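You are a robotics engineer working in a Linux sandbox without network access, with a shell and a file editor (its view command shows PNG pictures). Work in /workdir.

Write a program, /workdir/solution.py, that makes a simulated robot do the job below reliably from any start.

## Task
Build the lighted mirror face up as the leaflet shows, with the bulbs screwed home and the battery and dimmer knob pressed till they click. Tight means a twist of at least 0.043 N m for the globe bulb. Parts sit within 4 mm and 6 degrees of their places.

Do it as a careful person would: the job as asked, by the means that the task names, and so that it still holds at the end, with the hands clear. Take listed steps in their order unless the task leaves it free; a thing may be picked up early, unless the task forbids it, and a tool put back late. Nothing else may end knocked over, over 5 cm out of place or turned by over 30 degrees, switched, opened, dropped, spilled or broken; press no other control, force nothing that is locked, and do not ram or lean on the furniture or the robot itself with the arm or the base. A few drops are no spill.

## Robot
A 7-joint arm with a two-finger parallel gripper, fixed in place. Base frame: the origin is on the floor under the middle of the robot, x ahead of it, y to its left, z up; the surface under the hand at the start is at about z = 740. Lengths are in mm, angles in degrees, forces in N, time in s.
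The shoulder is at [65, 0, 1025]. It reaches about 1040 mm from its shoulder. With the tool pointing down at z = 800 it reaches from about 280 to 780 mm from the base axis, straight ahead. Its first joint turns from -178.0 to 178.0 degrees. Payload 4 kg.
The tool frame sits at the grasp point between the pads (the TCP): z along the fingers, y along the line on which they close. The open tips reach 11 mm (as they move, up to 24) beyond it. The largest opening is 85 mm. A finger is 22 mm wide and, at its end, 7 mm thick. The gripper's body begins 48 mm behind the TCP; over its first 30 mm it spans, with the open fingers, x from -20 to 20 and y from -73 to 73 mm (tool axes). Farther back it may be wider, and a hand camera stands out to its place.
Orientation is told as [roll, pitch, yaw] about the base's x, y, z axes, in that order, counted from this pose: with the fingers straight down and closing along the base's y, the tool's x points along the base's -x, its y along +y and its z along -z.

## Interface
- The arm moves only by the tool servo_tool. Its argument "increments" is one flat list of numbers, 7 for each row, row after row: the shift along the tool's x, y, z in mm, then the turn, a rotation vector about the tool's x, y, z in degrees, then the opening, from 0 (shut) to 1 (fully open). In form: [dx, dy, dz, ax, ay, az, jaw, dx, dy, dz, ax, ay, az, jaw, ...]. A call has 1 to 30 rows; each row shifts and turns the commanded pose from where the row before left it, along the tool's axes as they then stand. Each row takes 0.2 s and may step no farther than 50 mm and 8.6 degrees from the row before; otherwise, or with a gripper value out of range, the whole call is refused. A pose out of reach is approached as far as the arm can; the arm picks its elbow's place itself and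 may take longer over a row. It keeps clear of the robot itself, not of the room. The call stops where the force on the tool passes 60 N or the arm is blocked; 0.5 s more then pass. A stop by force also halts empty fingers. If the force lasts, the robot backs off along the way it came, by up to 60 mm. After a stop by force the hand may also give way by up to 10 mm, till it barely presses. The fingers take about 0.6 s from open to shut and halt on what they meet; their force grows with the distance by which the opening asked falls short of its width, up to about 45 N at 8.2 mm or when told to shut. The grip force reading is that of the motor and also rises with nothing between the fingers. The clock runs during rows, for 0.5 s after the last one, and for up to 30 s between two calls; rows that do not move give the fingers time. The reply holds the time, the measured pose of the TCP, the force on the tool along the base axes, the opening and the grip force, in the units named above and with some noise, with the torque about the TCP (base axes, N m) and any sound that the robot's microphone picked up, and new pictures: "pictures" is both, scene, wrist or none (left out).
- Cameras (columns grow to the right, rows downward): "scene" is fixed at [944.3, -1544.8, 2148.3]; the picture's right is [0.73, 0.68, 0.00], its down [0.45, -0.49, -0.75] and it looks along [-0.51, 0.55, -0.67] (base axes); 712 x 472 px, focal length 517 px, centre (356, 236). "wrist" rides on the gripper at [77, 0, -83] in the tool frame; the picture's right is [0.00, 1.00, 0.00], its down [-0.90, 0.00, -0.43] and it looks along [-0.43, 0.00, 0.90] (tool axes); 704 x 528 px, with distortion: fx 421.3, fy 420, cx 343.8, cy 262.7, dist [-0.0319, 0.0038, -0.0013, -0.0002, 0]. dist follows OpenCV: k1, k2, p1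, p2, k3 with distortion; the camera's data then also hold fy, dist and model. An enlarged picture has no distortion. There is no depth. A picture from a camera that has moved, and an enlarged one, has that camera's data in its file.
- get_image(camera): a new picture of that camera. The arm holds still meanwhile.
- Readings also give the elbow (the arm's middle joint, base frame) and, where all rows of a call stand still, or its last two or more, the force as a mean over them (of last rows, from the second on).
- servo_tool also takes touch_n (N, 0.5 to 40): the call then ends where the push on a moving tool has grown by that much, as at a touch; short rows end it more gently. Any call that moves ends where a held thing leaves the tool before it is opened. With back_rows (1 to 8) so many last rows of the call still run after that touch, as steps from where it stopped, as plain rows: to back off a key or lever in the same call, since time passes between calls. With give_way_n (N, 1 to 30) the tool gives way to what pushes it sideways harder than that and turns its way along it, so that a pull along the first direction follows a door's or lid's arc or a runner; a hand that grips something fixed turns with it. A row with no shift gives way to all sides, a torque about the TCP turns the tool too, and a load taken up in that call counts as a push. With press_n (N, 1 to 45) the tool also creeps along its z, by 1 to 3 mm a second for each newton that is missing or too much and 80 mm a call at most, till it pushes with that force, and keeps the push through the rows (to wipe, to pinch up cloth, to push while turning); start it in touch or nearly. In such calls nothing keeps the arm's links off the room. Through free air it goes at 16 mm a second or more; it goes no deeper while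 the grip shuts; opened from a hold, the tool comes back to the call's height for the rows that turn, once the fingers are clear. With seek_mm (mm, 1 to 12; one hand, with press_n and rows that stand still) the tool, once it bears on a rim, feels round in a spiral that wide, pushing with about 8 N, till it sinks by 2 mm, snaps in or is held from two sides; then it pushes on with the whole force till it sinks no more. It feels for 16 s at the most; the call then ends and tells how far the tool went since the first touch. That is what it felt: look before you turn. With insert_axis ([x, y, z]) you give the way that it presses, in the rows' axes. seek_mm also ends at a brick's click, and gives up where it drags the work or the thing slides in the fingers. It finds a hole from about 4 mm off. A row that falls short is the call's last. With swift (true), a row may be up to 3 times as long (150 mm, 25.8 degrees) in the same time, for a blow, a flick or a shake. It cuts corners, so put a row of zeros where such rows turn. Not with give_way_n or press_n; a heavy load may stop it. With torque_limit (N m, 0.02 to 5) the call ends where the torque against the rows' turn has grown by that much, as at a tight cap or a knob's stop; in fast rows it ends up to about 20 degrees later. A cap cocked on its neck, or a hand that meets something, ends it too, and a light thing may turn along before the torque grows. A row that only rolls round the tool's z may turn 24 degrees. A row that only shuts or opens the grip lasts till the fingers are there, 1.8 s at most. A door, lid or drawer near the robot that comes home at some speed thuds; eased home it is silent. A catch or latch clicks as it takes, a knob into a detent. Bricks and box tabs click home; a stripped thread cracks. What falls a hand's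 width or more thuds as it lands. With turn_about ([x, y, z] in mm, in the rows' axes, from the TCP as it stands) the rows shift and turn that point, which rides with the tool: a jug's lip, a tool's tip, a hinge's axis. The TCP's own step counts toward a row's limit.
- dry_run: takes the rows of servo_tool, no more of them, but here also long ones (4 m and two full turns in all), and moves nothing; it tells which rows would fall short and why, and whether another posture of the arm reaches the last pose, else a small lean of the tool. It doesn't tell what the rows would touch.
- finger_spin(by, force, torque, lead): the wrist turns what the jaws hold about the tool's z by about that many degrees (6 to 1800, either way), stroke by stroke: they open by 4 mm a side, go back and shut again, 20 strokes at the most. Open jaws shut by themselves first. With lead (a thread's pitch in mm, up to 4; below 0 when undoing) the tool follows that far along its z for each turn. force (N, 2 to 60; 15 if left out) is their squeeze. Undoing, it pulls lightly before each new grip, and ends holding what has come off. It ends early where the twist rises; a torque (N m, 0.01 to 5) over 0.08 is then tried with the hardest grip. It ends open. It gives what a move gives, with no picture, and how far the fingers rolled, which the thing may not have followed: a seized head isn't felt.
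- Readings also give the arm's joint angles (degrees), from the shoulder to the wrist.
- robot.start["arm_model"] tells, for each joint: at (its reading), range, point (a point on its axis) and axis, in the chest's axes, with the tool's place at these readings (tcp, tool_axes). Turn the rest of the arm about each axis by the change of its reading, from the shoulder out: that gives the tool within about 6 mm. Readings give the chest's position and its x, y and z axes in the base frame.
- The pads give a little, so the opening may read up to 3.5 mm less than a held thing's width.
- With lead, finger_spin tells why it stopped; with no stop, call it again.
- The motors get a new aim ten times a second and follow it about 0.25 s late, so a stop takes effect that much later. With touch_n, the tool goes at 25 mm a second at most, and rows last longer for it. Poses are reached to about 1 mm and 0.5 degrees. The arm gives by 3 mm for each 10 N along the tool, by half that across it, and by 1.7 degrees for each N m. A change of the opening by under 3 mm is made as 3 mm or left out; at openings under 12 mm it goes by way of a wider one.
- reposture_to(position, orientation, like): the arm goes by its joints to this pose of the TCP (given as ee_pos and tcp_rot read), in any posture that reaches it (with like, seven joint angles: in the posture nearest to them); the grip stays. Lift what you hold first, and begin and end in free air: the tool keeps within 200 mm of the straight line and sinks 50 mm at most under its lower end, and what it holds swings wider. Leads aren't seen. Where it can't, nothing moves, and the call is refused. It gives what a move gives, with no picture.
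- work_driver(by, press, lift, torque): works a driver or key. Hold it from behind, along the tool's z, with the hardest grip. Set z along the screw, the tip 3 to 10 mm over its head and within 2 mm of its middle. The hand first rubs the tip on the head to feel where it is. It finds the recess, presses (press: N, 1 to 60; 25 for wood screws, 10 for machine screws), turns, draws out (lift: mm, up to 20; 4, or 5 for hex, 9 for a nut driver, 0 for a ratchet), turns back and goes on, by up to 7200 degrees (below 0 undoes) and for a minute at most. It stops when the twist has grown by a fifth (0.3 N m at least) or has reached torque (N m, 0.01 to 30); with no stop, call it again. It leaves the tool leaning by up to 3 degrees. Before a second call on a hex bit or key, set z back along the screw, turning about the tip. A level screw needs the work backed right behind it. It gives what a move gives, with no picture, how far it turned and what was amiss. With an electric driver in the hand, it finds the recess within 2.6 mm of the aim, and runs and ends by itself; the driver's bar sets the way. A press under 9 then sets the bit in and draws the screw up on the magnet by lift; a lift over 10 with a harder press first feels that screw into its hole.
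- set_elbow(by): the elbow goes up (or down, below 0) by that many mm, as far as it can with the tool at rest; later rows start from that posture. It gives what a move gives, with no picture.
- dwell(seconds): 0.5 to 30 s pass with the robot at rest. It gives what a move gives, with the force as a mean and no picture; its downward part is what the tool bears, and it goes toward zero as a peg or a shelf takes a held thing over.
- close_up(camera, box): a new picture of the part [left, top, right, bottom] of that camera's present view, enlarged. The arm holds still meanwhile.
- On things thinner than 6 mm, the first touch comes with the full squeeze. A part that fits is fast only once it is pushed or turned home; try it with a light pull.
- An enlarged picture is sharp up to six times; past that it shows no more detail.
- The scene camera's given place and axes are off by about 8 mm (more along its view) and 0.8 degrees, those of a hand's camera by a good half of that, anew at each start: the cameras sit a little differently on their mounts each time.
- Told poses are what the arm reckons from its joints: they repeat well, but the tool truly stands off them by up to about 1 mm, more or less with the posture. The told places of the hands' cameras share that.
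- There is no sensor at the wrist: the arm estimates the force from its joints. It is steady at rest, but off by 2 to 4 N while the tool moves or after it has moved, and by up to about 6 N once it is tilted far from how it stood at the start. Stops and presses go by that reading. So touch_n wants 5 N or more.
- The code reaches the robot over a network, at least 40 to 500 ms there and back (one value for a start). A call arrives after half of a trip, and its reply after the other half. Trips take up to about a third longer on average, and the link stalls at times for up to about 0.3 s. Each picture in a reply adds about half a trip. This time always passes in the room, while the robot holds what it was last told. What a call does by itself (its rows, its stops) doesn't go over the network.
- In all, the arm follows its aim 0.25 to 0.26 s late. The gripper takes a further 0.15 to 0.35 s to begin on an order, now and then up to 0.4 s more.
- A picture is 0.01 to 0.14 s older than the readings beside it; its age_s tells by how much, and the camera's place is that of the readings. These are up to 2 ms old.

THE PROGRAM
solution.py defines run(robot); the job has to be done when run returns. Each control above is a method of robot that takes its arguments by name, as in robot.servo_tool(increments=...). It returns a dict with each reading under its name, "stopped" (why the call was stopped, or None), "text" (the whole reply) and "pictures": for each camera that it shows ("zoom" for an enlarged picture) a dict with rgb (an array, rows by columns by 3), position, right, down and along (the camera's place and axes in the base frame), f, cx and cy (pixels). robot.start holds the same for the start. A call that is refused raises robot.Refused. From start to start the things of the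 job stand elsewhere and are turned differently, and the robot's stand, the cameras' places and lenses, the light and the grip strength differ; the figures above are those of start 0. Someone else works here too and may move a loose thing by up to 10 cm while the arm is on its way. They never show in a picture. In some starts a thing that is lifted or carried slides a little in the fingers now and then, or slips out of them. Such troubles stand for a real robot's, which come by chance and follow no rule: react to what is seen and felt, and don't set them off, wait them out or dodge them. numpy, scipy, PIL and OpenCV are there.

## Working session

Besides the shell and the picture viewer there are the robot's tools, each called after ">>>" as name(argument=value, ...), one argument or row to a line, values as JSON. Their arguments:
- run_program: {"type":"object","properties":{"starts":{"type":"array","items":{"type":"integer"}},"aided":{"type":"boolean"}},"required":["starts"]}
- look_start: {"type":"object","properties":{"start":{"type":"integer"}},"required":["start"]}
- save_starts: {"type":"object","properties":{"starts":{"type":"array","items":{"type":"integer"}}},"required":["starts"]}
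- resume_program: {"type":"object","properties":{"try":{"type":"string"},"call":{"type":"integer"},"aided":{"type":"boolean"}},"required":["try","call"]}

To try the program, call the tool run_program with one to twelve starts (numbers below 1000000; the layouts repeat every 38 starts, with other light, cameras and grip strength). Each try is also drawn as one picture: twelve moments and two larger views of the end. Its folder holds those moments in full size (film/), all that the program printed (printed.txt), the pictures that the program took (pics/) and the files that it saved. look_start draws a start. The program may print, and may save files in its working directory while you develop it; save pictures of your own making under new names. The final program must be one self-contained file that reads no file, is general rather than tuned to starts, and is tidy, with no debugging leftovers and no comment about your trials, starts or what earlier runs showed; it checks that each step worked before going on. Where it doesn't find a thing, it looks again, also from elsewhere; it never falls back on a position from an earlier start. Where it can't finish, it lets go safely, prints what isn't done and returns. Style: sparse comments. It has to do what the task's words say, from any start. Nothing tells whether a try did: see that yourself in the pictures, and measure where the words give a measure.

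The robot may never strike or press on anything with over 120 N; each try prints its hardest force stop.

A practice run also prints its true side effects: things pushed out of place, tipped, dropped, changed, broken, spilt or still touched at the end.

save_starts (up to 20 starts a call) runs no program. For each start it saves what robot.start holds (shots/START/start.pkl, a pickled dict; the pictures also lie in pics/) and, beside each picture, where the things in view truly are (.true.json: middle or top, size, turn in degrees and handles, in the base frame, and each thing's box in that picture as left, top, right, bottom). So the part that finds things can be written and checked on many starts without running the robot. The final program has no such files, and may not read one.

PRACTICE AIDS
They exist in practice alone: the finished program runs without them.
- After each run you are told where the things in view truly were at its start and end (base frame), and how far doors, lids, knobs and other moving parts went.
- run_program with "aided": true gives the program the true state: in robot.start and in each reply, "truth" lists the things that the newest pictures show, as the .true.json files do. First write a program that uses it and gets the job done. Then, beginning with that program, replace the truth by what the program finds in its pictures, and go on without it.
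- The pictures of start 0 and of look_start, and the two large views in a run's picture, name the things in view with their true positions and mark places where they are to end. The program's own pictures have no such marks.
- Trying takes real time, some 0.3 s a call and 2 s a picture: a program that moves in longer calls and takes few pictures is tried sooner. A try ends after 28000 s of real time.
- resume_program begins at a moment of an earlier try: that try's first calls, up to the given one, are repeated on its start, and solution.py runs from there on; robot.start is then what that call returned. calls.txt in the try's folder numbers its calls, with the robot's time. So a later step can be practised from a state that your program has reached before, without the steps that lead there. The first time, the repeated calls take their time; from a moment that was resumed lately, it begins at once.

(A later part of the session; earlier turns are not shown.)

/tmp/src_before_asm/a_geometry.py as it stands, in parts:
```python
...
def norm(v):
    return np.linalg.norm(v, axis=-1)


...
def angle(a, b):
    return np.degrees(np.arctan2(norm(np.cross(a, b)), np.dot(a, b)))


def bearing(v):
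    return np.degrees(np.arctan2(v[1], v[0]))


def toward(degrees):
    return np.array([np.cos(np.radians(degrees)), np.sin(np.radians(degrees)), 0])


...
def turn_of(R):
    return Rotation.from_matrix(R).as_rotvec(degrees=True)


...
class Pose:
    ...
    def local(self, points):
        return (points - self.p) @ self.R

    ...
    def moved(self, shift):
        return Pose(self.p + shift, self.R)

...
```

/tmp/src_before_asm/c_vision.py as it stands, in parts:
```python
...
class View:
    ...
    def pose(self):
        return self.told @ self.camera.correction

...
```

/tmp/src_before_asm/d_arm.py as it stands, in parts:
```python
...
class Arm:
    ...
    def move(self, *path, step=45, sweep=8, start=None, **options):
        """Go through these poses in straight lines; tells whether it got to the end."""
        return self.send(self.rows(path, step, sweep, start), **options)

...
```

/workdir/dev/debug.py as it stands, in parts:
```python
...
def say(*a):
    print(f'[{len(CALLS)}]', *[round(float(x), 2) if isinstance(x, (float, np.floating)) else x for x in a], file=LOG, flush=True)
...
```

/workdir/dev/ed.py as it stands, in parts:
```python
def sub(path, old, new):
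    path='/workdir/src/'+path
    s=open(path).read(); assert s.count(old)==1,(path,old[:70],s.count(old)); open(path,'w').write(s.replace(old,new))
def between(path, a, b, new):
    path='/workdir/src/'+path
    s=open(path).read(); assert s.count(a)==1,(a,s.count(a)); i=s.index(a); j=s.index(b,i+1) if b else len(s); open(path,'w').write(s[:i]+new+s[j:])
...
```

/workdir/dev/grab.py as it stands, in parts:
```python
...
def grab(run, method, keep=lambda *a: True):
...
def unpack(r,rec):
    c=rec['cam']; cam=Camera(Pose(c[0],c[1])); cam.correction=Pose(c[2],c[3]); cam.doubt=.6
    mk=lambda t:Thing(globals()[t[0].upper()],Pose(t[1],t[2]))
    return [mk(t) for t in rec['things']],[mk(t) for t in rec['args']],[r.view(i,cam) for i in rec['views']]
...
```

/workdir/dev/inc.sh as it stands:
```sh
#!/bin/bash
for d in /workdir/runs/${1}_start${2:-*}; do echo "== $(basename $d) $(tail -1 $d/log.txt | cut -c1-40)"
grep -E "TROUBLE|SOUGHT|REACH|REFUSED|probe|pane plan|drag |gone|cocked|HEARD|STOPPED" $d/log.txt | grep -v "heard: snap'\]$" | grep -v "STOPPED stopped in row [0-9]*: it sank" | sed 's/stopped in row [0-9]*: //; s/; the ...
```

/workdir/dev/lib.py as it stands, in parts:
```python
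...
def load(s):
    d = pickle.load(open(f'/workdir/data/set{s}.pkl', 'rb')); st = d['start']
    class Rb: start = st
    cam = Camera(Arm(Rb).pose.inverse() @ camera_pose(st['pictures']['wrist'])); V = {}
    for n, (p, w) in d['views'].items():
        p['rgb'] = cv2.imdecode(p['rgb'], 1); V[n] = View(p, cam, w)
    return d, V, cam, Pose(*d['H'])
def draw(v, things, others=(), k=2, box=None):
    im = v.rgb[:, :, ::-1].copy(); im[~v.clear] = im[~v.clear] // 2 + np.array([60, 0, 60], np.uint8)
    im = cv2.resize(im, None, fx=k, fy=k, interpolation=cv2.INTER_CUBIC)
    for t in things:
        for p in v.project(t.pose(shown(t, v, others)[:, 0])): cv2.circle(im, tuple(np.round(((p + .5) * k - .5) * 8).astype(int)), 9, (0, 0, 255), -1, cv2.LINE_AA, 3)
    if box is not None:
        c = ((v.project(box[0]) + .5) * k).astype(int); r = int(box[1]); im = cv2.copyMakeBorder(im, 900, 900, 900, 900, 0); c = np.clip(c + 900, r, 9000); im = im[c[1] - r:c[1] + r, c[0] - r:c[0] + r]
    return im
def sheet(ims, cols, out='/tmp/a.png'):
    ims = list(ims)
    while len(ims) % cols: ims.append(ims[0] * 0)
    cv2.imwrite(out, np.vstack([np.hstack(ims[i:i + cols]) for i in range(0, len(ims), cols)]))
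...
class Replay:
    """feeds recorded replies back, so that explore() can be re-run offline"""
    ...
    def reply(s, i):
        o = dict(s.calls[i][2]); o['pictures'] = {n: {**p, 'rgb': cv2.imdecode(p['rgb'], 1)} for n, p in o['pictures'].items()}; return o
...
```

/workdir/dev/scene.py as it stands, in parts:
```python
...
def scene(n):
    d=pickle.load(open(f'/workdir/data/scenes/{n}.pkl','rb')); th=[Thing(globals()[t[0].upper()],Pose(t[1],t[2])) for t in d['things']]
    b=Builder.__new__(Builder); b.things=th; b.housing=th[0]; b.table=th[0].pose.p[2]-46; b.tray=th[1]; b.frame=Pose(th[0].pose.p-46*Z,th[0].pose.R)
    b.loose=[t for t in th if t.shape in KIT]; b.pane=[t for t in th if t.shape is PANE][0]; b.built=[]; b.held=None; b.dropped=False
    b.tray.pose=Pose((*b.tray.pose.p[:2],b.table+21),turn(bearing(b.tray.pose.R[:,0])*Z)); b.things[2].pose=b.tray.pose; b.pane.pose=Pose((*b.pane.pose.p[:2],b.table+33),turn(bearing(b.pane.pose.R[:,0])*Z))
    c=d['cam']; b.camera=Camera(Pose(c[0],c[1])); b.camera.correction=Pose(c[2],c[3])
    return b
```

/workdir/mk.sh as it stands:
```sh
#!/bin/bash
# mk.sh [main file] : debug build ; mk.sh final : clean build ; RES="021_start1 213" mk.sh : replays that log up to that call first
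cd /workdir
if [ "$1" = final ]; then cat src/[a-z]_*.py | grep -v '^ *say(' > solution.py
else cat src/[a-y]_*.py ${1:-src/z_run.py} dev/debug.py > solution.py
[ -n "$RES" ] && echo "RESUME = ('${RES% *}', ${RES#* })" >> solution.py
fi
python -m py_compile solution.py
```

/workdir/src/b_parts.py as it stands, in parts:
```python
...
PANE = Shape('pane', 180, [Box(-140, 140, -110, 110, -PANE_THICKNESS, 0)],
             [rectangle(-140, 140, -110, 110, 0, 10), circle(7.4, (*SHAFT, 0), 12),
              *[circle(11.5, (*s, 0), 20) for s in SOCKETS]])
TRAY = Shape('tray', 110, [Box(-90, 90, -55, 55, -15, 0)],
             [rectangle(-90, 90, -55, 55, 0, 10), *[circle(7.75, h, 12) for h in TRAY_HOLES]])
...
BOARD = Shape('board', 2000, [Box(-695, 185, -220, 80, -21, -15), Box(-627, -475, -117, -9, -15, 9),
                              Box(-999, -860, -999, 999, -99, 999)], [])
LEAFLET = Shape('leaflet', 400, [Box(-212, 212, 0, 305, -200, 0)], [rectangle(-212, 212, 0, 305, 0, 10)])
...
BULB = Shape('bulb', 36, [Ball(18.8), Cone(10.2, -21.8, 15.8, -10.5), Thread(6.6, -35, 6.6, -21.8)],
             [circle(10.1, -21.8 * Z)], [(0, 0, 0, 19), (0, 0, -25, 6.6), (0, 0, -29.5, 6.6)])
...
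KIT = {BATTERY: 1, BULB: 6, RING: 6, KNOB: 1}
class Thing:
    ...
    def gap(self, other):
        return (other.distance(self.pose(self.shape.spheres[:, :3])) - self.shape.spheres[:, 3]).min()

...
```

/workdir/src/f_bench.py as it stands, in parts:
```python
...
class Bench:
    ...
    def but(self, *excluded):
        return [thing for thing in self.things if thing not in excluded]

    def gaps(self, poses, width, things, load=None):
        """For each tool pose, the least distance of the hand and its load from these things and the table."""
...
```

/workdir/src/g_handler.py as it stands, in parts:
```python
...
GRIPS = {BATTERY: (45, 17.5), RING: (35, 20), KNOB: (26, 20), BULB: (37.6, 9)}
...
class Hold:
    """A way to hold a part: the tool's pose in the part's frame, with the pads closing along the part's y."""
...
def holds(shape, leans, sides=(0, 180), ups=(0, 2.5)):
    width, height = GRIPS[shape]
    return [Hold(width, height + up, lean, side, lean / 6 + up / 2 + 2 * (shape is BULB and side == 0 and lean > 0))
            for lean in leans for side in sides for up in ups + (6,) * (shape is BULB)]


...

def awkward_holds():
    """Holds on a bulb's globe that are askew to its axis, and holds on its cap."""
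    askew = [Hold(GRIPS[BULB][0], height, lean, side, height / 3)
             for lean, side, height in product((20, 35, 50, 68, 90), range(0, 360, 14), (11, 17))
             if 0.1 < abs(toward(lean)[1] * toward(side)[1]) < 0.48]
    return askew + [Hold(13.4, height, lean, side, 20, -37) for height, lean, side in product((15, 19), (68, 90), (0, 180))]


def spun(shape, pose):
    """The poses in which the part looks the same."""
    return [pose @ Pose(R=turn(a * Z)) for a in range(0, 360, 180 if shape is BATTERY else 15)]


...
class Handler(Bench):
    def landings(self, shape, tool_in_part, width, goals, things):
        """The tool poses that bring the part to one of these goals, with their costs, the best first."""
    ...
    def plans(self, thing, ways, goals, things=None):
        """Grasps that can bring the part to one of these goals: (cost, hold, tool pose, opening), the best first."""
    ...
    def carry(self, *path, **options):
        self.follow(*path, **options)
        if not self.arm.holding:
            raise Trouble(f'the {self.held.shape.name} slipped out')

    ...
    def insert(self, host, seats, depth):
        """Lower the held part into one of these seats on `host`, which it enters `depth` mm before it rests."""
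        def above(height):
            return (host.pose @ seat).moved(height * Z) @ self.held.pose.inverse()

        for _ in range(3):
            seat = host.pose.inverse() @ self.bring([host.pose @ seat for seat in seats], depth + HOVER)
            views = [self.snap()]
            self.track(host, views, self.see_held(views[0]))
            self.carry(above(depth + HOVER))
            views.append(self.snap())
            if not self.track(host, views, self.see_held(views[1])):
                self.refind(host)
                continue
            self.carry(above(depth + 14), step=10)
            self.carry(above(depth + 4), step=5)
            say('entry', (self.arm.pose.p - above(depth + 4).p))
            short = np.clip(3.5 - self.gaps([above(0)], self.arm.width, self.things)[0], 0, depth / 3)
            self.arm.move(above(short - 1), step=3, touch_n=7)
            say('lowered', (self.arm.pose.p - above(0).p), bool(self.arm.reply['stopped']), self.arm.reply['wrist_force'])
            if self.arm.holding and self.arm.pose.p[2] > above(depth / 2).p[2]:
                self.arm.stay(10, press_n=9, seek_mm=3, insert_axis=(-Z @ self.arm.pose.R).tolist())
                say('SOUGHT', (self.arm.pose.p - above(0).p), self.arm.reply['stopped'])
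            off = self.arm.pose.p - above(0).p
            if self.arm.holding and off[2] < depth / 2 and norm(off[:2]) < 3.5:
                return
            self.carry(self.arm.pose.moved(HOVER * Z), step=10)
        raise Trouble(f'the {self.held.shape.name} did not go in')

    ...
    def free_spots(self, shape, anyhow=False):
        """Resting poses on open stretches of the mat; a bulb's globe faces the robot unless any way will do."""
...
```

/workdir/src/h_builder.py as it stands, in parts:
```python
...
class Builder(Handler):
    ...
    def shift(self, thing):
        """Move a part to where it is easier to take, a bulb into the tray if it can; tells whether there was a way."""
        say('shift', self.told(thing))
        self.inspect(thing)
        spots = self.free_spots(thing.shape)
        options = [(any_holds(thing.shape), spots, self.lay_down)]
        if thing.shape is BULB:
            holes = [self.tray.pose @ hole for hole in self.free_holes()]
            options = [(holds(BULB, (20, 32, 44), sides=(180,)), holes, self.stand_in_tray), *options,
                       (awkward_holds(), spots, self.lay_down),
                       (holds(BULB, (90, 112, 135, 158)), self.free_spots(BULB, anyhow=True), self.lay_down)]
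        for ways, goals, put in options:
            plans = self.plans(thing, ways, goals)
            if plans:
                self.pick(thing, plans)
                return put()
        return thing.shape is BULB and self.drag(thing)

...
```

```bash
cd /workdir; awk '/===== bulb 1/{f=1} /===== bulb 3/{f=0} f' runs/034_start22/log.txt | cut -c1-200; for s in 35 7 2 33 24 0 20; do echo == $s; awk '/===== bulb 1/{f=1} f' runs/034_start$s/log.txt | grep -E "lowered|SOUGHT|pick bulb" | sed -E 's/.*(pick bulb).*(lean [0-9.]+).*/\1 \2/' | cut -c1-60 | tr '\n' ';' | sed 's/pick/\npick/g'; echo; done
```

```text
[363] ===== bulb 1 453.6
[366] in seat ring@[-105   68   56] t0/0 err[ 0.9 -0.2  0.2] 0.85 0.85 [-0.45  0.71  0.42]
[369] pick bulb@[ 195 -204   18] t67/68 err[ 1.4 -1.4 -0.8] 0.88 moved [-0.57 -1.15 -0.64] lean 28.0 jaw 52.6 roll -34.88 ease 58.78
[372] gripped 36.7 [-0.6   0.   14.94]
[376] in hand bulb@[-12  68 134] t0/8 err[1.4 0.6 1.1] [0.92 0.84] change [-3.53  0.    0.88] [-0.33  0.18  0.01]
[376] track housing 0.68 [ 0.58  0.02 -0.  ]
[376]    firm 0.69 [-0.33 -0.04 -0.  ] housing@[ 0  0 46] t0/0 err[ 1.2 -0.4  8.9] -44.99
[378] in hand bulb@[-104   67  131] t0/8 err[1.5 0.9 0.9] [0.9  0.82] change [-0.31 -0.04  0.24] [ 0.  0. -0.]
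[378] track housing 0.66 [ 0.36 -0.07  0.  ]
[378]    firm 0.69 [-0.27  0.01 -0.  ] housing@[ 0  0 46] t0/0 err[ 1.2 -0.4  8.9] -45.0
[380] entry [-0.24  0.04  0.05]
[381] lowered [ 0.86 -0.26  4.75] True [-2.0, -1.1, 1.6]
[382] STOPPED stopped in row 10: it sank and bears again, or is held from two sides; the commanded pose is now the measured one
[382] SOUGHT [1.06 1.64 1.25] stopped in row 10: it sank and bears again, or is held from two sides; the commanded pose is now the measured one
[385] in seat bulb@[-105   68   99] t0/0 err[ 1.  -0.5  1.5] 0.99 0.99 [-0.41  0.39  8.7 ]
[389] spin None 400.0 [339.5 487.8 845.2] 54.0
[390] spin None 400.0 [339.  487.8 843.4] 54.0
[391] spin the twist at the wrist rose to the torque asked for 252.0 [339.9 487.  842.6] 54.0
[392] spin the twist at the wrist rose to the torque asked for 2.0 [340.  486.5 843. ] 54.4
[394] in seat bulb@[-104   68   90] t0/0 err[ 1.6 -1.1  1.2] 0.87 0.87 [0.43 0.39 0.39]
[394] ===== bulb 2 620.1
[397] in seat ring@[104  69  57] t0/0 err[ 1.1 -0.1  0.9] 0.88 0.88 [-1.34  0.69  0.6 ]
[400] pick bulb@[ 232 -140   25] t66/67 err[0.7 0.4 0.1] 0.95 moved [-0.04  0.17  0.71] lean 28.0 jaw 52.6 roll -66.64 ease 6.02
[403] gripped 37.3 [-0.07  0.    8.98]
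[407] in hand bulb@[100  66 193] t3/3 err[ 1.   0.6 -0.8] [0.9  0.84] change [-1.71 -0.12  0.92] [1.38 1.8  0.  ]
[407] track housing 0.52 [ 1.01  0.99 -0.02]
[407]    firm 0.5 [ 0.53 -0.3  -0.  ] housing@[ 1  2 46] t0/0 err[2.8 0.3 8.9] -45.01
[409] in hand bulb@[106  69 129] t2/0 err[ 0.7 -0.1 -0.7] [0.86 0.78] change [-0.28  0.03  0.23] [-0.09  1.66 -0.  ]
[409] track housing 0.41 [-0.38  0.12 -0.04]
[409]    firm 0.39 [ 0.35 -0.28 -0.01] housing@[ 1  1 46] t0/0 err[2.7 0.1 8.9] -45.03
[411] entry [ 0.05 -0.25  0.04]
[412] lowered [-0.55  0.95  3.24] False [-3.6, -3.1, 5.7]
[413] STOPPED stopped in row 10: it sank and bears again, or is held from two sides; the commanded pose is now the measured one
[413] SOUGHT [ 0.65 -3.75 -6.76] stopped in row 10: it sank and bears again, or is held from two sides; the commanded pose is now the measured one
[417] in hand bulb@[105  66 200] t7/11 err[ 0.3 -0.4 -0.5] [0.27 0.71] change [-5.8  -0.08 -4.32] [-4.86 -5.38 -0.01]
[417] track housing 0.48 [-0.3  -0.91 -0.02]
[417]    firm 0.48 [ 0.37  0.17 -0.01] housing@[ 2  1 46] t0/0 err[ 2.8 -0.6  8.8] -45.08
[419] in hand bulb@[108  68 131] t2/4 err[-0.3  0.2 -0.2] [0.83 0.74] change [-0.03  0.1   0.05] [-1.05  0.63  0.  ]
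[419] track housing 0.48 [-0.47 -0.12 -0.03]
[419]    firm 0.47 [ 0.44  0.25 -0.01] housing@[ 2  1 46] t0/0 err[ 2.8 -0.5  8.8] -45.14
[421] entry [-0.33  0.38  0.07]
[422] lowered [-0.43  0.18  2.87] True [-1.9, -0.5, 0.7]
[423] STOPPED stopped in row 10: it sank and bears again, or is held from two sides; the commanded pose is now the measured one
[423] SOUGHT [ 3.37  1.78 -4.13] stopped in row 10: it sank and bears again, or is held from two sides; the commanded pose is now the measured one
[427] in hand bulb@[ 94  75 205] t18/18 err[ 0.8 -0.  -0.9] [0.18 0.73] change [ 0.1   0.04 -5.49] [  9.79 -15.63   0.15]
[427] track housing 0.56 [-0.18 -0.1  -0.01]
[427]    firm 0.55 [ 0.21  0.04 -0.  ] housing@[ 2  1 46] t0/0 err[ 2.8 -0.5  8.8] -45.17
[429] in hand bulb@[108  69 131] t1/1 err[ 0.4  0.1 -0.3] [0.78 0.73] change [-0.3  -0.06  0.2 ] [0.92 0.69 0.  ]
[429] track housing 0.55 [-0.26 -0.08 -0.02]
[429]    firm 0.5 [ 0.24  0.1  -0.01] housing@[ 2  1 46] t0/0 err[ 2.8 -0.5  8.8] -45.2
[431] entry [ 0.33 -0.68 -0.48]
[432] lowered [-0.17  0.52  3.12] True [-3.3, 0.0, 1.6]
[433] STOPPED stopped in row 10: it sank and bears again, or is held from two sides; the commanded pose is now the measured one
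[433] SOUGHT [-2.07 -0.58 -1.08] stopped in row 10: it sank and bears again, or is held from two sides; the commanded pose is now the measured one
[436] in seat bulb@[107  67  98] t0/0 err[ 1.2 -0.6  0.9] 0.93 0.93 [ 0.69 -1.57  7.66]
[440] spin None 400.0 [487.3 337.1 844.2] 54.4
[441] spin None 400.0 [488.2 337.2 841.3] 54.4
[442] spin the twist at the wrist rose to the torque asked for 252.0 [488.1 337.8 839.2] 54.0
[443] spin the twist at the wrist rose to the torque asked for 1.0 [487.9 337.8 839.8] 54.0
[445] in seat bulb@[107  66  90] t0/0 err[ 0.6 -1.1  1.5] 0.93 0.93 [ 0.54 -2.32  0.21]
== 35

pick bulb lean 15.0;[272] lowered [-0.75  0.08 -0.32] False [-3.4, 1.0, 3.1];
pick bulb lean 0.0;[302] lowered [ 0.24 -0.04  0.13] False [-0.6, 2.0, 4.8];
pick bulb lean 44.0;[337] lowered [0.66 0.18 0.94] True [1.0, 1.1, 2.5];
pick bulb lean 0.0;[359] lowered [ 0.26 -0.72 -0.34] False [-2.5, 1.2, -0.2];
pick bulb lean 44.0;[394] lowered [ 0.29  0.14 12.62] True [0.3, 1.3, -2.2];[395] SOUGHT [ 0.09  2.14 -0.18] None;
pick bulb lean 0.0;[417] lowered [-0.07  0.79 -0.21] True [0.9, 2.2, 0.6];
pick bulb lean 68.0;
pick bulb lean 44.0;[476] lowered [0.43 0.41 0.89] False [-0.8, 2.9, 5.1];
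pick bulb lean 0.0;[498] lowered [0.2  0.4  0.73] False [-1.3, -0.1, 4.9];
pick bulb lean 68.0;
pick bulb lean 68.0;
pick bulb lean 28.0;[576] lowered [ 0.08 -0.55  3.07] True [0.3, 3.6, -1.7];[577] SOUGHT [-0.12 -0.85 -0.03] stopped in row 10: it sank ;[604] lowered [ 0.35 -0.03  0.55] False [-0.8, 3.1, 2.4];
== 7

pick bulb lean 0.0;[221] lowered [ 0.29  0.08 -0.72] False [-1.3, -3.8, 0.8];
pick bulb lean 0.0;[251] lowered [ 0.47 -0.28 -0.82] False [1.7, 0.8, 0.7];
pick bulb lean 0.0;[281] lowered [-0.18 -0.3  -0.7 ] False [-1.8, 0.3, -0.1];
pick bulb lean 15.0;[311] lowered [-0.23  0.06 -0.61] False [0.3, 1.2, 0.0];
pick bulb lean 68.0;
pick bulb lean 15.0;[365] lowered [-0.25 -0.01 -0.58] False [-0.8, 2.6, 1.6];
pick bulb lean 158.0;
pick bulb lean 28.0;[419] lowered [-0.16 -0.01  3.83] True [1.2, -2.1, -0.6];[420] SOUGHT [ 0.94 -0.21 -2.87] stopped in row 10: it sank ;[447] lowered [-0.25  0.22  0.38] False [-0.8, 1.7, 3.2];
== 2

pick bulb lean 15.0;[266] lowered [ 0.03 -0.02 -0.68] False [-1.8, -0.1, 1.3];
pick bulb lean 15.0;[296] lowered [ 0.26  0.09 -0.75] False [-2.5, -2.6, 1.9];
pick bulb lean 0.0;[326] lowered [ 0.56  0.1  -0.34] False [2.2, 1.9, 0.8];
pick bulb lean 0.0;[356] lowered [ 0.21  0.12 -0.3 ] False [-0.3, -0.8, 4.4];
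pick bulb lean 0.0;[386] lowered [ 0.16  0.21 -0.77] False [0.7, -0.3, -0.8];
pick bulb lean 68.0;
pick bulb lean 15.0;[440] lowered [-0.11  0.01 -1.12] False [-1.0, 0.5, 0.0];[467] lowered [-0.02  0.65  0.5 ] False [-3.1, 0.6, 2.3];
== 33

pick bulb lean 15.0;[306] lowered [ 0.15 -0.53 -1.36] False [0.9, -1.1, -0.5];
pick bulb lean 0.0;[336] lowered [0.24 0.44 3.06] False [-0.8, -0.5, 5.3];[337] SOUGHT [-0.66 -2.76 -1.94] stopped in row 10: it sank ;
pick bulb lean 0.0;[372] lowered [-0.47  0.18 -0.48] False [0.0, -1.5, 0.0];
pick bulb lean 44.0;[407] lowered [ 0.66 -0.12 11.48] True [0.1, -1.5, -1.3];[408] SOUGHT [-0.94 -2.02 -0.12] stopped in row 10: it sank ;
pick bulb lean 0.0;[430] lowered [ 0.5  -0.58 -0.04] False [0.4, -0.7, 1.9];
pick bulb lean 68.0;
pick bulb lean 15.0;[502] lowered [ 0.8   0.15 -1.19] False [1.0, 0.8, -1.1];
pick bulb lean 112.0;
pick bulb lean 15.0;[561] lowered [ 1.59  0.02 -0.73] False [1.4, 1.4, 0.6];[588] lowered [ 0.28 -0.14 -0.46] False [-1.2, -0.5, 2.2];
== 24

pick bulb lean 28.0;[275] lowered [ 0.12  0.38 -0.19] False [1.3, 3.6, -1.8];
pick bulb lean 15.0;[372] lowered [ 0.11 -0.34 -0.51] False [1.2, 3.7, -1.0];
pick bulb lean 15.0;[453] lowered [-0.41  0.41 -0.11] False [-1.2, 1.9, 0.4];
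pick bulb lean 0.0;[538] lowered [ 0.4  -0.06 -0.84] False [0.9, -1.0, -1.4];
pick bulb lean 15.0;[568] lowered [-0.17  0.76  0.03] False [1.1, 3.2, 0.9];
pick bulb lean 15.0;[598] lowered [-0.31  0.29 -0.04] False [0.6, 0.2, 2.0];[625] lowered [-0.28 -0.3   0.58] False [0.3, 3.8, 2.2];
== 0

pick bulb lean 0.0;[223] lowered [ 0.83  0.38 -1.4 ] False [2.4, 0.9, -0.2];
pick bulb lean 0.0;[253] lowered [ 0.17 -0.32 -0.03] False [-1.2, -0.1, 2.0];
pick bulb lean 0.0;[283] lowered [-0.01  0.17  1.91] False [0.0, -1.5, 4.7];
pick bulb lean 0.0;[313] lowered [-0.12 -0.13 -0.47] False [-0.7, -2.0, 2.8];
pick bulb lean 20.0;[348] lowered [-0.24  0.33  1.29] False [0.2, -0.8, 5.2];
pick bulb lean 0.0;[370] lowered [ 0.06 -0.16 -0.49] False [0.5, -1.6, 1.4];
pick bulb lean 68.0;
pick bulb lean 15.0;[424] lowered [1.03 0.56 3.71] True [1.2, -0.1, 0.8];[425] SOUGHT [ 0.23  0.26 -0.19] None;[452] lowered [0.39 0.09 0.53] False [2.1, -0.7, 3.0];
== 20

pick bulb lean 0.0;[375] lowered [ 0.43 -0.62  2.05] False [-0.4, -1.3, 7.2];
pick bulb lean 0.0;[405] lowered [-0.49  0.02 -0.81] False [-1.5, 1.7, 3.8];
pick bulb lean 15.0;[435] lowered [-0.5   0.08  2.38] False [-0.1, -0.8, 8.2];
pick bulb lean 0.0;[465] lowered [ 0.12  0.05 -0.26] False [1.6, 0.9, 4.1];
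pick bulb lean 68.0;
pick bulb lean 44.0;[553] lowered [0.09 0.48 0.25] False [-1.9, 1.7, 5.7];
pick bulb lean 0.0;[575] lowered [-0.33  0.13 -0.39] False [0.7, -0.6, 4.4];
```

```bash
cd /workdir; cat dev/grab.py; cat dev/pics.py; cat dev/calls.py; cat dev/ed.py; python dev/calls.py 034_start22 400 416
```

```text
"""grab.py run method : replays a run and stores the state at each call of that Builder method in /tmp/grab_RUN.pkl"""
exec(open('/workdir/dev/lib.py').read())
def grab(run, method, keep=lambda *a: True):
    REC=[]
    def hook(ns):
        old=getattr(ns['Builder'],method)
        def f(s,*a,**k):
            r=ns['replay']; T=r.calls[r.i-1][2].get('truth') or []
            vs=[v for x in a if isinstance(x,list) for v in x if isinstance(v,ns['View'])]
            ts=[x for x in a if isinstance(x,ns['Thing'])]
            idx=[next(i for i in range(r.i-1,-1,-1) if r.calls[i][0]=='get_image' and np.allclose(r.calls[i][2]['pictures']['wrist']['position'],v.told.p)) for v in vs]
            pk=lambda t:(t.shape.name,t.pose.p.copy(),t.pose.R.copy())
            c=s.camera
            REC.append(dict(i=r.i,things=[pk(t) for t in s.things],built=[s.things.index(t) for t in s.built],args=[pk(t) for t in ts],views=idx,T=T,cam=(c.mount.p,c.mount.R,c.correction.p,c.correction.R),held=s.held and pk(s.held)))
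            return old(s,*a,**k)
        setattr(ns['Builder'],method,f)
    replay(run,hook); pickle.dump(REC,open(f'/workdir/data/grab_{run}_{method}.pkl','wb')); return REC
def unpack(r,rec):
    c=rec['cam']; cam=Camera(Pose(c[0],c[1])); cam.correction=Pose(c[2],c[3]); cam.doubt=.6
    mk=lambda t:Thing(globals()[t[0].upper()],Pose(t[1],t[2]))
    return [mk(t) for t in rec['things']],[mk(t) for t in rec['args']],[r.view(i,cam) for i in rec['views']]
if __name__=='__main__' and len(sys.argv)>2: print(len(grab(sys.argv[1],sys.argv[2])))
"""pics.py run cols scale idx... : tile wrist pictures of these call numbers"""
import pickle,sys,cv2,numpy as np
st,C=pickle.load(open(f'/workdir/runs/{sys.argv[1]}/calls.pkl','rb')); cols=int(sys.argv[2]); k=float(sys.argv[3]); ims=[]
for a in sys.argv[4:]:
    i=int(a)-1
    while not (C[i][2] and C[i][2].get('pictures')): i-=1
    im=cv2.imdecode(list(C[i][2]['pictures'].values())[0]['rgb'],1)[:,:,::-1].copy(); im=cv2.resize(im,None,fx=k,fy=k,interpolation=cv2.INTER_AREA if k<1 else cv2.INTER_CUBIC)
    cv2.putText(im,str(i+1),(5,20),0,.7,(0,255,255),2); ims.append(im)
while len(ims)%cols: ims.append(ims[0]*0)
cv2.imwrite('/tmp/a.png',np.vstack([np.hstack(ims[i:i+cols]) for i in range(0,len(ims),cols)]))
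import pickle,sys,numpy as np
np.set_printoptions(suppress=True,precision=1,linewidth=200)
st,C=pickle.load(open(f'/workdir/runs/{sys.argv[1]}/calls.pkl','rb'))
for i in range(int(sys.argv[2])-1,int(sys.argv[3])):
    n,k,o,who=C[i]
    if n=='dry_run' and len(sys.argv)<5: continue
    ks={a:b for a,b in k.items() if a not in('increments','camera')}
    if o is None: print(i+1,n,'refused'); continue
    if n in('get_image','dry_run'): print(i+1,n,who[-3:-1],o['text'][:200] if n=='dry_run' else ''); continue
    print(i+1,n,who[-4:-1],len(k.get('increments',[]))//7,ks,o['clock'],o['ee_pos'],o['tcp_rot'],'F',o['wrist_force'],'M',o['moment'],'w',o['grip_width'],(o['stopped'] or '')[:70],[l for l in o['text'].split('\n') if 'heard' in l], o['joint angles'] if len(sys.argv)>4 else '')
def sub(path, old, new):
    path='/workdir/src/'+path
    s=open(path).read(); assert s.count(old)==1,(path,old[:70],s.count(old)); open(path,'w').write(s.replace(old,new))
def between(path, a, b, new):
    path='/workdir/src/'+path
    s=open(path).read(); assert s.count(a)==1,(a,s.count(a)); i=s.index(a); j=s.index(b,i+1) if b else len(s); open(path,'w').write(s[:i]+new+s[j:])
A,B,C,D,E,F,G,H='a_geometry.py b_parts.py c_vision.py d_arm.py e_find.py f_bench.py g_handler.py h_builder.py'.split()
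400 get_image ['fetch', 'pick'] 
401 servo_tool ['pick', 'follow', 'move'] 1 {} 630.8 [410.2, 111.4, 793.8] [1.6, 37.6, 158.5] F [-3.1, -0.9, -0.5] M [0.13, -0.24, 0.28] w 52.4  [] 
402 servo_tool ['fetch', 'pick', 'move'] 6 {'touch_n': 8} 632.8 [426.2, 105.1, 772.5] [1.2, 38.0, 158.1] F [-2.9, -1.9, 1.7] M [0.3, -0.14, 0.47] w 52.4  [] 
403 servo_tool ['pick', 'grip', 'stay'] 1 {} 634.4 [425.9, 105.0, 773.0] [1.2, 38.0, 158.1] F [-3.2, -1.7, 0.6] M [0.28, -0.29, 0.52] w 37.3  [] 
404 servo_tool ['carry', 'follow', 'move'] 4 {} 636.0 [425.3, 104.9, 818.4] [1.2, 37.9, 158.1] F [-1.8, -1.1, -1.3] M [0.18, -0.31, 0.16] w 37.3  [] 
406 servo_tool ['carry', 'follow', 'move'] 10 {} 640.0 [488.4, 339.4, 942.2] [0.2, -27.5, 164.6] F [-2.2, -2.3, -0.9] M [0.12, -0.38, -0.24] w 37.3  [] 
407 get_image ['install', 'insert'] 
408 servo_tool ['carry', 'follow', 'move'] 2 {} 642.7 [495.0, 337.3, 879.2] [-1.6, -29.9, 165.6] F [-1.7, -1.3, -0.3] M [0.01, -0.27, -0.29] w 37.3  [] 
409 get_image ['install', 'insert'] 
410 servo_tool ['carry', 'follow', 'move'] 2 {} 646.4 [496.9, 336.5, 864.6] [-1.3, -31.4, 165.6] F [-1.7, -1.2, 1.8] M [-0.08, -0.42, -0.12] w 37.3  [] 
411 servo_tool ['carry', 'follow', 'move'] 2 {} 647.6 [496.7, 336.6, 855.3] [-1.7, -31.0, 165.3] F [-0.6, -2.6, 0.5] M [0.23, -0.17, -0.28] w 37.3  [] 
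412 servo_tool ['install', 'insert', 'move'] 4 {'touch_n': 7} 649.2 [496.1, 337.8, 849.5] [-1.4, -31.4, 165.7] F [-3.6, -3.1, 5.7] M [0.09, -0.23, -0.2] w 37.3  [] 
413 servo_tool ['install', 'insert', 'stay'] 10 {'press_n': 9, 'seek_mm': 3, 'insert_axis': [0.5210096318405764, 0.020854105141369927, 0.8532960036400613]} 654.2 [497.3, 333.1, 839.5] [-1.6, -31.5, 165.9] F [-1.5, -1.4, 1.0] M [0.1, -0.13, -0.16] w 36.7 stopped in row 10: it sank and bears again, or is held from two sides; [] 
414 servo_tool ['carry', 'follow', 'move'] 3 {} 655.6 [497.2, 332.7, 867.9] [-1.7, -31.4, 165.9] F [-2.7, -0.1, -0.6] M [-0.01, -0.36, -0.34] w 36.7  [] 
416 servo_tool ['carry', 'follow', 'move'] 2 {} 657.1 [494.9, 335.8, 943.0] [-1.6, -31.3, 165.9] F [-1.6, -1.0, -3.6] M [0.12, 0.03, -0.29] w 36.7  [] 
```

```bash
cd /workdir; python dev/grab.py 034_start22 track 2>&1 | tail -1; cat > /tmp/t1.py <<'EOF'
__name__='x'; exec(open('/workdir/dev/grab.py').read())
run='034_start22'; r=Replay(run); REC=pickle.load(open(f'/workdir/data/grab_{run}_track.pkl','rb'))
ims=[]
for rec in REC:
    if rec['i'] in (378,409):
        things,args,views=unpack(r,rec)
        T=[t for t in rec['T'] if 'housing' in t['name']]
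        print(rec['i'],[ (t['name'],t['centre'],t['yaw']) for t in T], things[0].pose.p)
        built=[things[i] for i in rec['built']]
        v=views[-1]
        im=draw(v,[things[0]],things+args[1:],k=1)
        ims.append(im)
sheet(ims,2)
EOF
python /tmp/t1.py
```

```text
33
378 [('mirror housing', [365.0, 365.0, 777.0], -45.0)] [366.16 364.63 785.94]
409 [('mirror housing', [365.0, 365.0, 777.0], -45.0)] [367.78 365.27 785.92]
```

View /tmp/a.png

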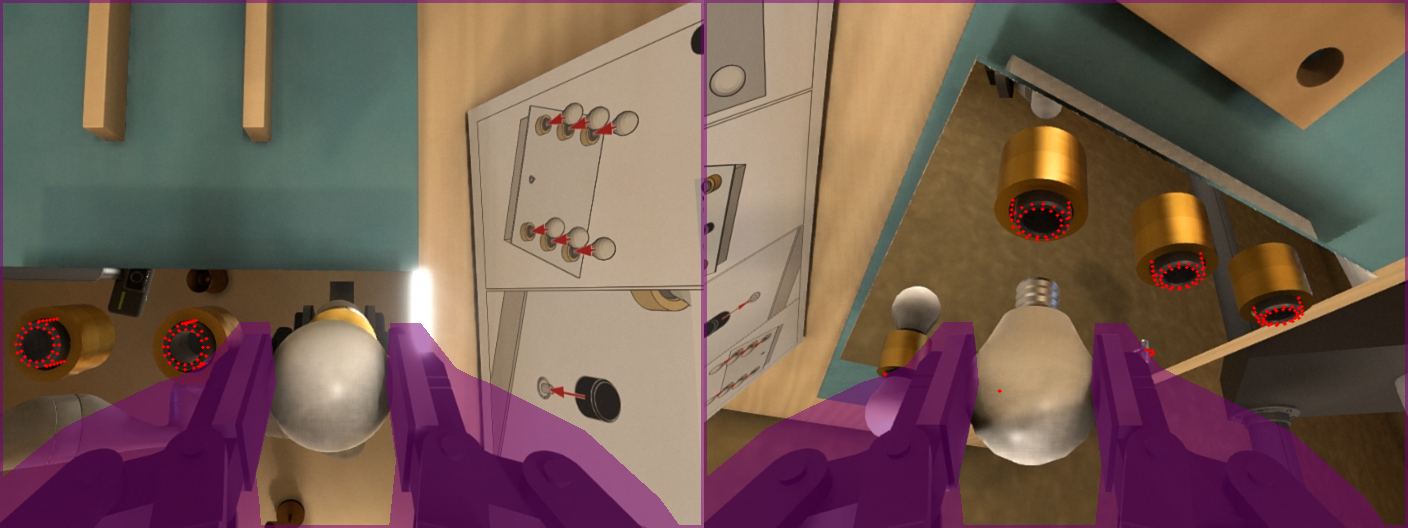

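```bash
cd /workdir; python dev/grab.py 034_start20 shift 2>&1 | tail -1; cat > /tmp/t2.py <<'EOF'
__name__='x'; exec(open('/workdir/dev/scene.py').read())
run='034_start20'; r=Replay(run); REC=pickle.load(open(f'/workdir/data/grab_{run}_shift.pkl','rb'))
for rec in REC[:6]:
    things,args,views=unpack(r,rec)
    b=scene(20); 
    print(rec['i'], b.told(args[0]), np.round(args[0].pose.R[:,2]@b.frame.R,2), 'leaflet', [ (b.frame.local(t.pose.p), turn_of(b.frame.R.T@t.pose.R)) for t in things if t.shape is LEAFLET], [round(args[0].gap(t),1) for t in things if t.shape in (LEAFLET,BOARD,TRAY,PANE)])
EOF
python /tmp/t2.py; grep -n -E "shift|drag|cupped" runs/034_start20/log.txt | head -30 | cut -c1-200; python dev/pics.py 034_start20 2 1 626 627
```

```text
12
132 bulb@[153 138  20] t67 [ 0.9  -0.2   0.39] leaflet [(array([ 33.18, 152.51,   3.24]), array([60.08, -0.38,  0.12]))] [np.float64(29.5), np.float64(7.1), np.float64(1.3), np.float64(281.9)]
480 bulb@[152 138  18] t69 [ 0.91 -0.22  0.36] leaflet [(array([ 33.18, 152.51,   3.24]), array([60.08, -0.38,  0.12]))] [np.float64(29.3), np.float64(5.6), np.float64(0.4), np.float64(21.4)]
509 bulb@[302 177  19] t71 [0.47 0.82 0.32] leaflet [(array([ 33.18, 152.51,   3.24]), array([60.08, -0.38,  0.12]))] [np.float64(54.8), np.float64(30.0), np.float64(36.1), np.float64(151.9)]
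533 bulb@[ 232 -141   24] t66 [-0.79 -0.47  0.41] leaflet [(array([ 33.18, 152.51,   3.24]), array([60.08, -0.38,  0.12]))] [np.float64(101.5), np.float64(-0.6), np.float64(273.0), np.float64(81.9)]
622 bulb@[184 140  18] t160 [ 0.34 -0.06 -0.94] leaflet [(array([ 33.18, 152.51,   3.24]), array([60.08, -0.38,  0.12]))] [np.float64(29.6), np.float64(7.7), np.float64(-1.3), np.float64(38.4)]
631 bulb@[183 140  18] t161 [ 0.31 -0.08 -0.95] leaflet [(array([ 33.18, 152.51,   3.24]), array([60.08, -0.38,  0.12]))] [np.float64(29.4), np.float64(7.6), np.float64(-1.0), np.float64(38.6)]
51:[132] shift bulb@[153 138  20] t67/68 err[1.4 0.6 0.8]
222:[480] shift bulb@[153 137  18] t69/68 err[ 0.8  0.9 -1.3]
224:[486] drag [110.     0.18  -0.04] 10.0
225:[489] cupped [ 0.63 -0.48  1.16] None [0.7, -0.5, 5.4]
226:[490] dragged [-0.74 -0.89  6.29] None [-1.3, 2.0, 1.3]
234:[509] shift bulb@[302 176  19] t71/68 err[0.5 0.3 0.7]
242:[533] shift bulb@[ 232 -141   24] t66/68 err[ 0.6  0.8 -0.9]
287:[622] shift bulb@[184 139  18] t160/160 err[ 0.8  0.9 -0.4]
291:[631] shift bulb@[184 139  18] t161/160 err[ 0.8  0.9 -0.2]
295:[640] shift bulb@[184 139  19] t161/160 err[0.9 0.9 0.3]
299:[649] shift bulb@[184 139  19] t162/160 err[0.7 0.9 0.6]
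303:[658] shift bulb@[184 139  19] t162/160 err[0.7 0.6 0.9]
307:[667] shift bulb@[184 139  19] t161/160 err[0.6 0.8 0.4]
311:[676] shift bulb@[184 139  18] t161/160 err[ 0.7  0.9 -0.2]
315:[685] shift bulb@[184 139  19] t162/160 err[0.7 1.  0.2]
```

View /tmp/a.png

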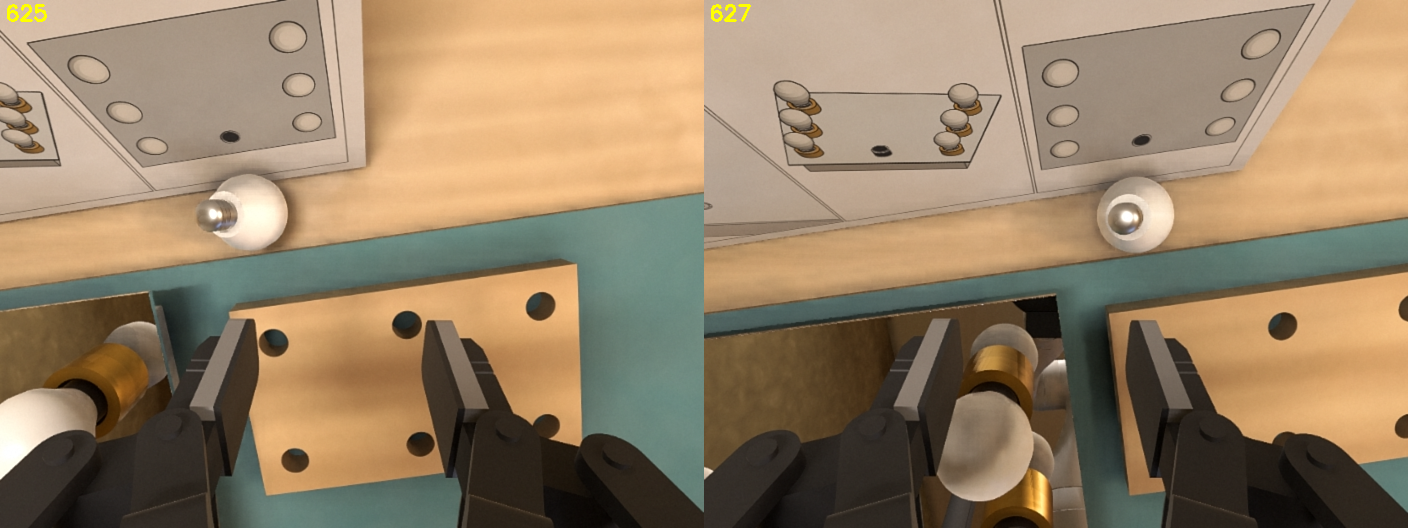

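```bash
cd /workdir; cat > /tmp/e.py <<'EOF'
exec(open('/workdir/dev/ed.py').read())
between(G,'def awkward_holds():','def spun(','''def askew_holds(leans):
    """Holds on a bulb's globe in which the pads don't close square to its axis."""
    return [Hold(GRIPS[BULB][0], height, lean, side, height / 3) for lean, side, height in product(leans, range(0, 360, 14), (11, 17))
            if 0.1 < abs(toward(lean)[1] * toward(side)[1]) < 0.48]


def cap_holds():
    return [Hold(13.4, height, lean, side, 20, -37) for height, lean, side in product((15, 19), (68, 90), (0, 180))]


''')
sub(H,'''            options = [(holds(BULB, (20, 32, 44), sides=(180,)), holes, self.stand_in_tray), *options,
                       (awkward_holds(), spots, self.lay_down),
                       (holds(BULB, (90, 112, 135, 158)), self.free_spots(BULB, anyhow=True), self.lay_down)]
''','''            anyhow = self.free_spots(BULB, anyhow=True)
            options = [(holds(BULB, (20, 32, 44), sides=(180,)), holes, self.stand_in_tray), *options,
                       (askew_holds((20, 35, 50, 68, 90)) + cap_holds(), spots, self.lay_down),
                       (holds(BULB, (90, 112, 135, 158)), anyhow, self.lay_down),
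                       (askew_holds((68, 90, 112, 130, 145, 160)), anyhow, self.lay_down)]
''')
between(G,'''            self.carry(above(depth + 4), step=5)
''','''            if self.arm.holding and self.arm.pose.p[2] > above(depth / 2).p[2]:''','''            short = np.clip(3.5 - self.gaps([above(0)], self.arm.width, self.things)[0], 0, depth / 3)
            for offset in [0 * Z] + [1.5 * toward(bearing(self.arm.pose.R[:, 0]) + a) for a in (180, 0, 120, 300, 240, 60)]:
                self.carry(above(depth + 5).moved(offset), step=5)
                self.arm.move(above(short - 1).moved(offset), step=3, touch_n=7)
                say('lowered' if not offset.any() else 'PROBED', (self.arm.pose.p - above(0).p), bool(self.arm.reply['stopped']), self.arm.reply['wrist_force'])
                if self.arm.pose.p[2] < above(depth / 2).p[2]:
                    break
''')
EOF
python /tmp/e.py; sed -i 's/TROUBLE|SOUGHT/TROUBLE|PROBED|SOUGHT/' dev/inc.sh; cat > /tmp/t2.py <<'EOF'
__name__='x'; exec(open('/workdir/dev/scene.py').read())
run='034_start20'; r=Replay(run); REC=pickle.load(open(f'/workdir/data/grab_{run}_shift.pkl','rb'))
for rec in REC[4:6]:
    things,args,views=unpack(r,rec)
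    b=scene(20); bulb=min(things,key=lambda t:norm(t.pose.p-args[0].pose.p)); b.things=things; b.loose=[t for t in things if t.shape in KIT and things.index(t) not in rec['built']]
    t=time.time(); P=b.plans(bulb,askew_holds((68,90,112,130,145,160)),b.free_spots(BULB,anyhow=True)); print(len(P),time.time()-t)
    for c,h,tool,jaw in P[:6]:
        L=b.landings(BULB,h.tool,h.width,b.free_spots(BULB,anyhow=True),b.but(bulb))
        print(round(c,1),np.round(tool.R[:,2]@b.frame.R,2),np.round(tool.R[:,1]@b.frame.R,2),jaw,'askew',round(tool.R[:,1]@bulb.pose.R[:,2],2),'land',angle(L[0][1].R[:,2],-Z).round(),angle(L[0][2].R[:,2],Z).round())
EOF
python /tmp/t2.py
```

```text
16 5.654749631881714
-3.3 [-0.08  0.38 -0.92] [ 0.98 -0.12 -0.13] 52.6 askew 0.46 land 53.0 98.0
-1.9 [-0.08  0.38 -0.92] [ 0.98 -0.12 -0.13] 45.6 askew 0.46 land 53.0 98.0
-1.1 [-0.17  0.26 -0.95] [ 0.98  0.11 -0.15] 52.6 askew 0.46 land 53.0 98.0
-0.7 [ 0.04  0.46 -0.89] [ 0.93 -0.34 -0.14] 52.6 askew 0.46 land 53.0 98.0
-0.3 [-0.08  0.38 -0.92] [ 0.99  0.11 -0.04] 45.6 askew 0.37 land 53.0 98.0
0.3 [ 0.17  0.51 -0.84] [ 0.93 -0.37 -0.04] 52.6 askew 0.37 land 53.0 98.0
21 5.57744288444519
-3.4 [-0.1   0.36 -0.93] [ 0.98 -0.13 -0.16] 52.6 askew 0.46 land 53.0 98.0
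-2.2 [-0.1   0.36 -0.93] [ 0.99  0.1  -0.07] 52.6 askew 0.37 land 53.0 98.0
-2.0 [-0.1   0.36 -0.93] [ 0.98 -0.13 -0.16] 45.6 askew 0.46 land 53.0 98.0
-2.0 [-0.1   0.36 -0.93] [ 0.99  0.1  -0.07] 45.6 askew 0.37 land 53.0 98.0
-1.0 [-0.2   0.25 -0.95] [ 0.98  0.1  -0.18] 52.6 askew 0.46 land 53.0 98.0
-0.9 [ 0.02  0.45 -0.9 ] [ 0.92 -0.35 -0.16] 52.6 askew 0.46 land 53.0 98.0
```

```bash
cd /workdir; cat > /tmp/e.py <<'EOF'
exec(open('/workdir/dev/ed.py').read())
between(G,'''    return [Hold(GRIPS[BULB][0], height, lean, side, height / 3) for''','def cap_holds','''    ways = [(lean, side, abs(toward(lean)[1] * toward(side)[1])) for lean, side in product(leans, range(0, 360, 14))]
    return [Hold(GRIPS[BULB][0], height, lean, side, height / 3 + 12 * askew)
            for lean, side, askew in ways for height in (11, 17) if 0.1 < askew < 0.48]


''')
EOF
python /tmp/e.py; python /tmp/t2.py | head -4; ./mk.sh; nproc
```

```text
16 5.496634483337402
2.2 [-0.08  0.38 -0.92] [ 0.98 -0.12 -0.13] 52.6 askew 0.46 land 53.0 98.0
3.6 [-0.08  0.38 -0.92] [ 0.98 -0.12 -0.13] 45.6 askew 0.46 land 53.0 98.0
4.1 [-0.08  0.38 -0.92] [ 0.99  0.11 -0.04] 45.6 askew 0.37 land 53.0 98.0
2
```

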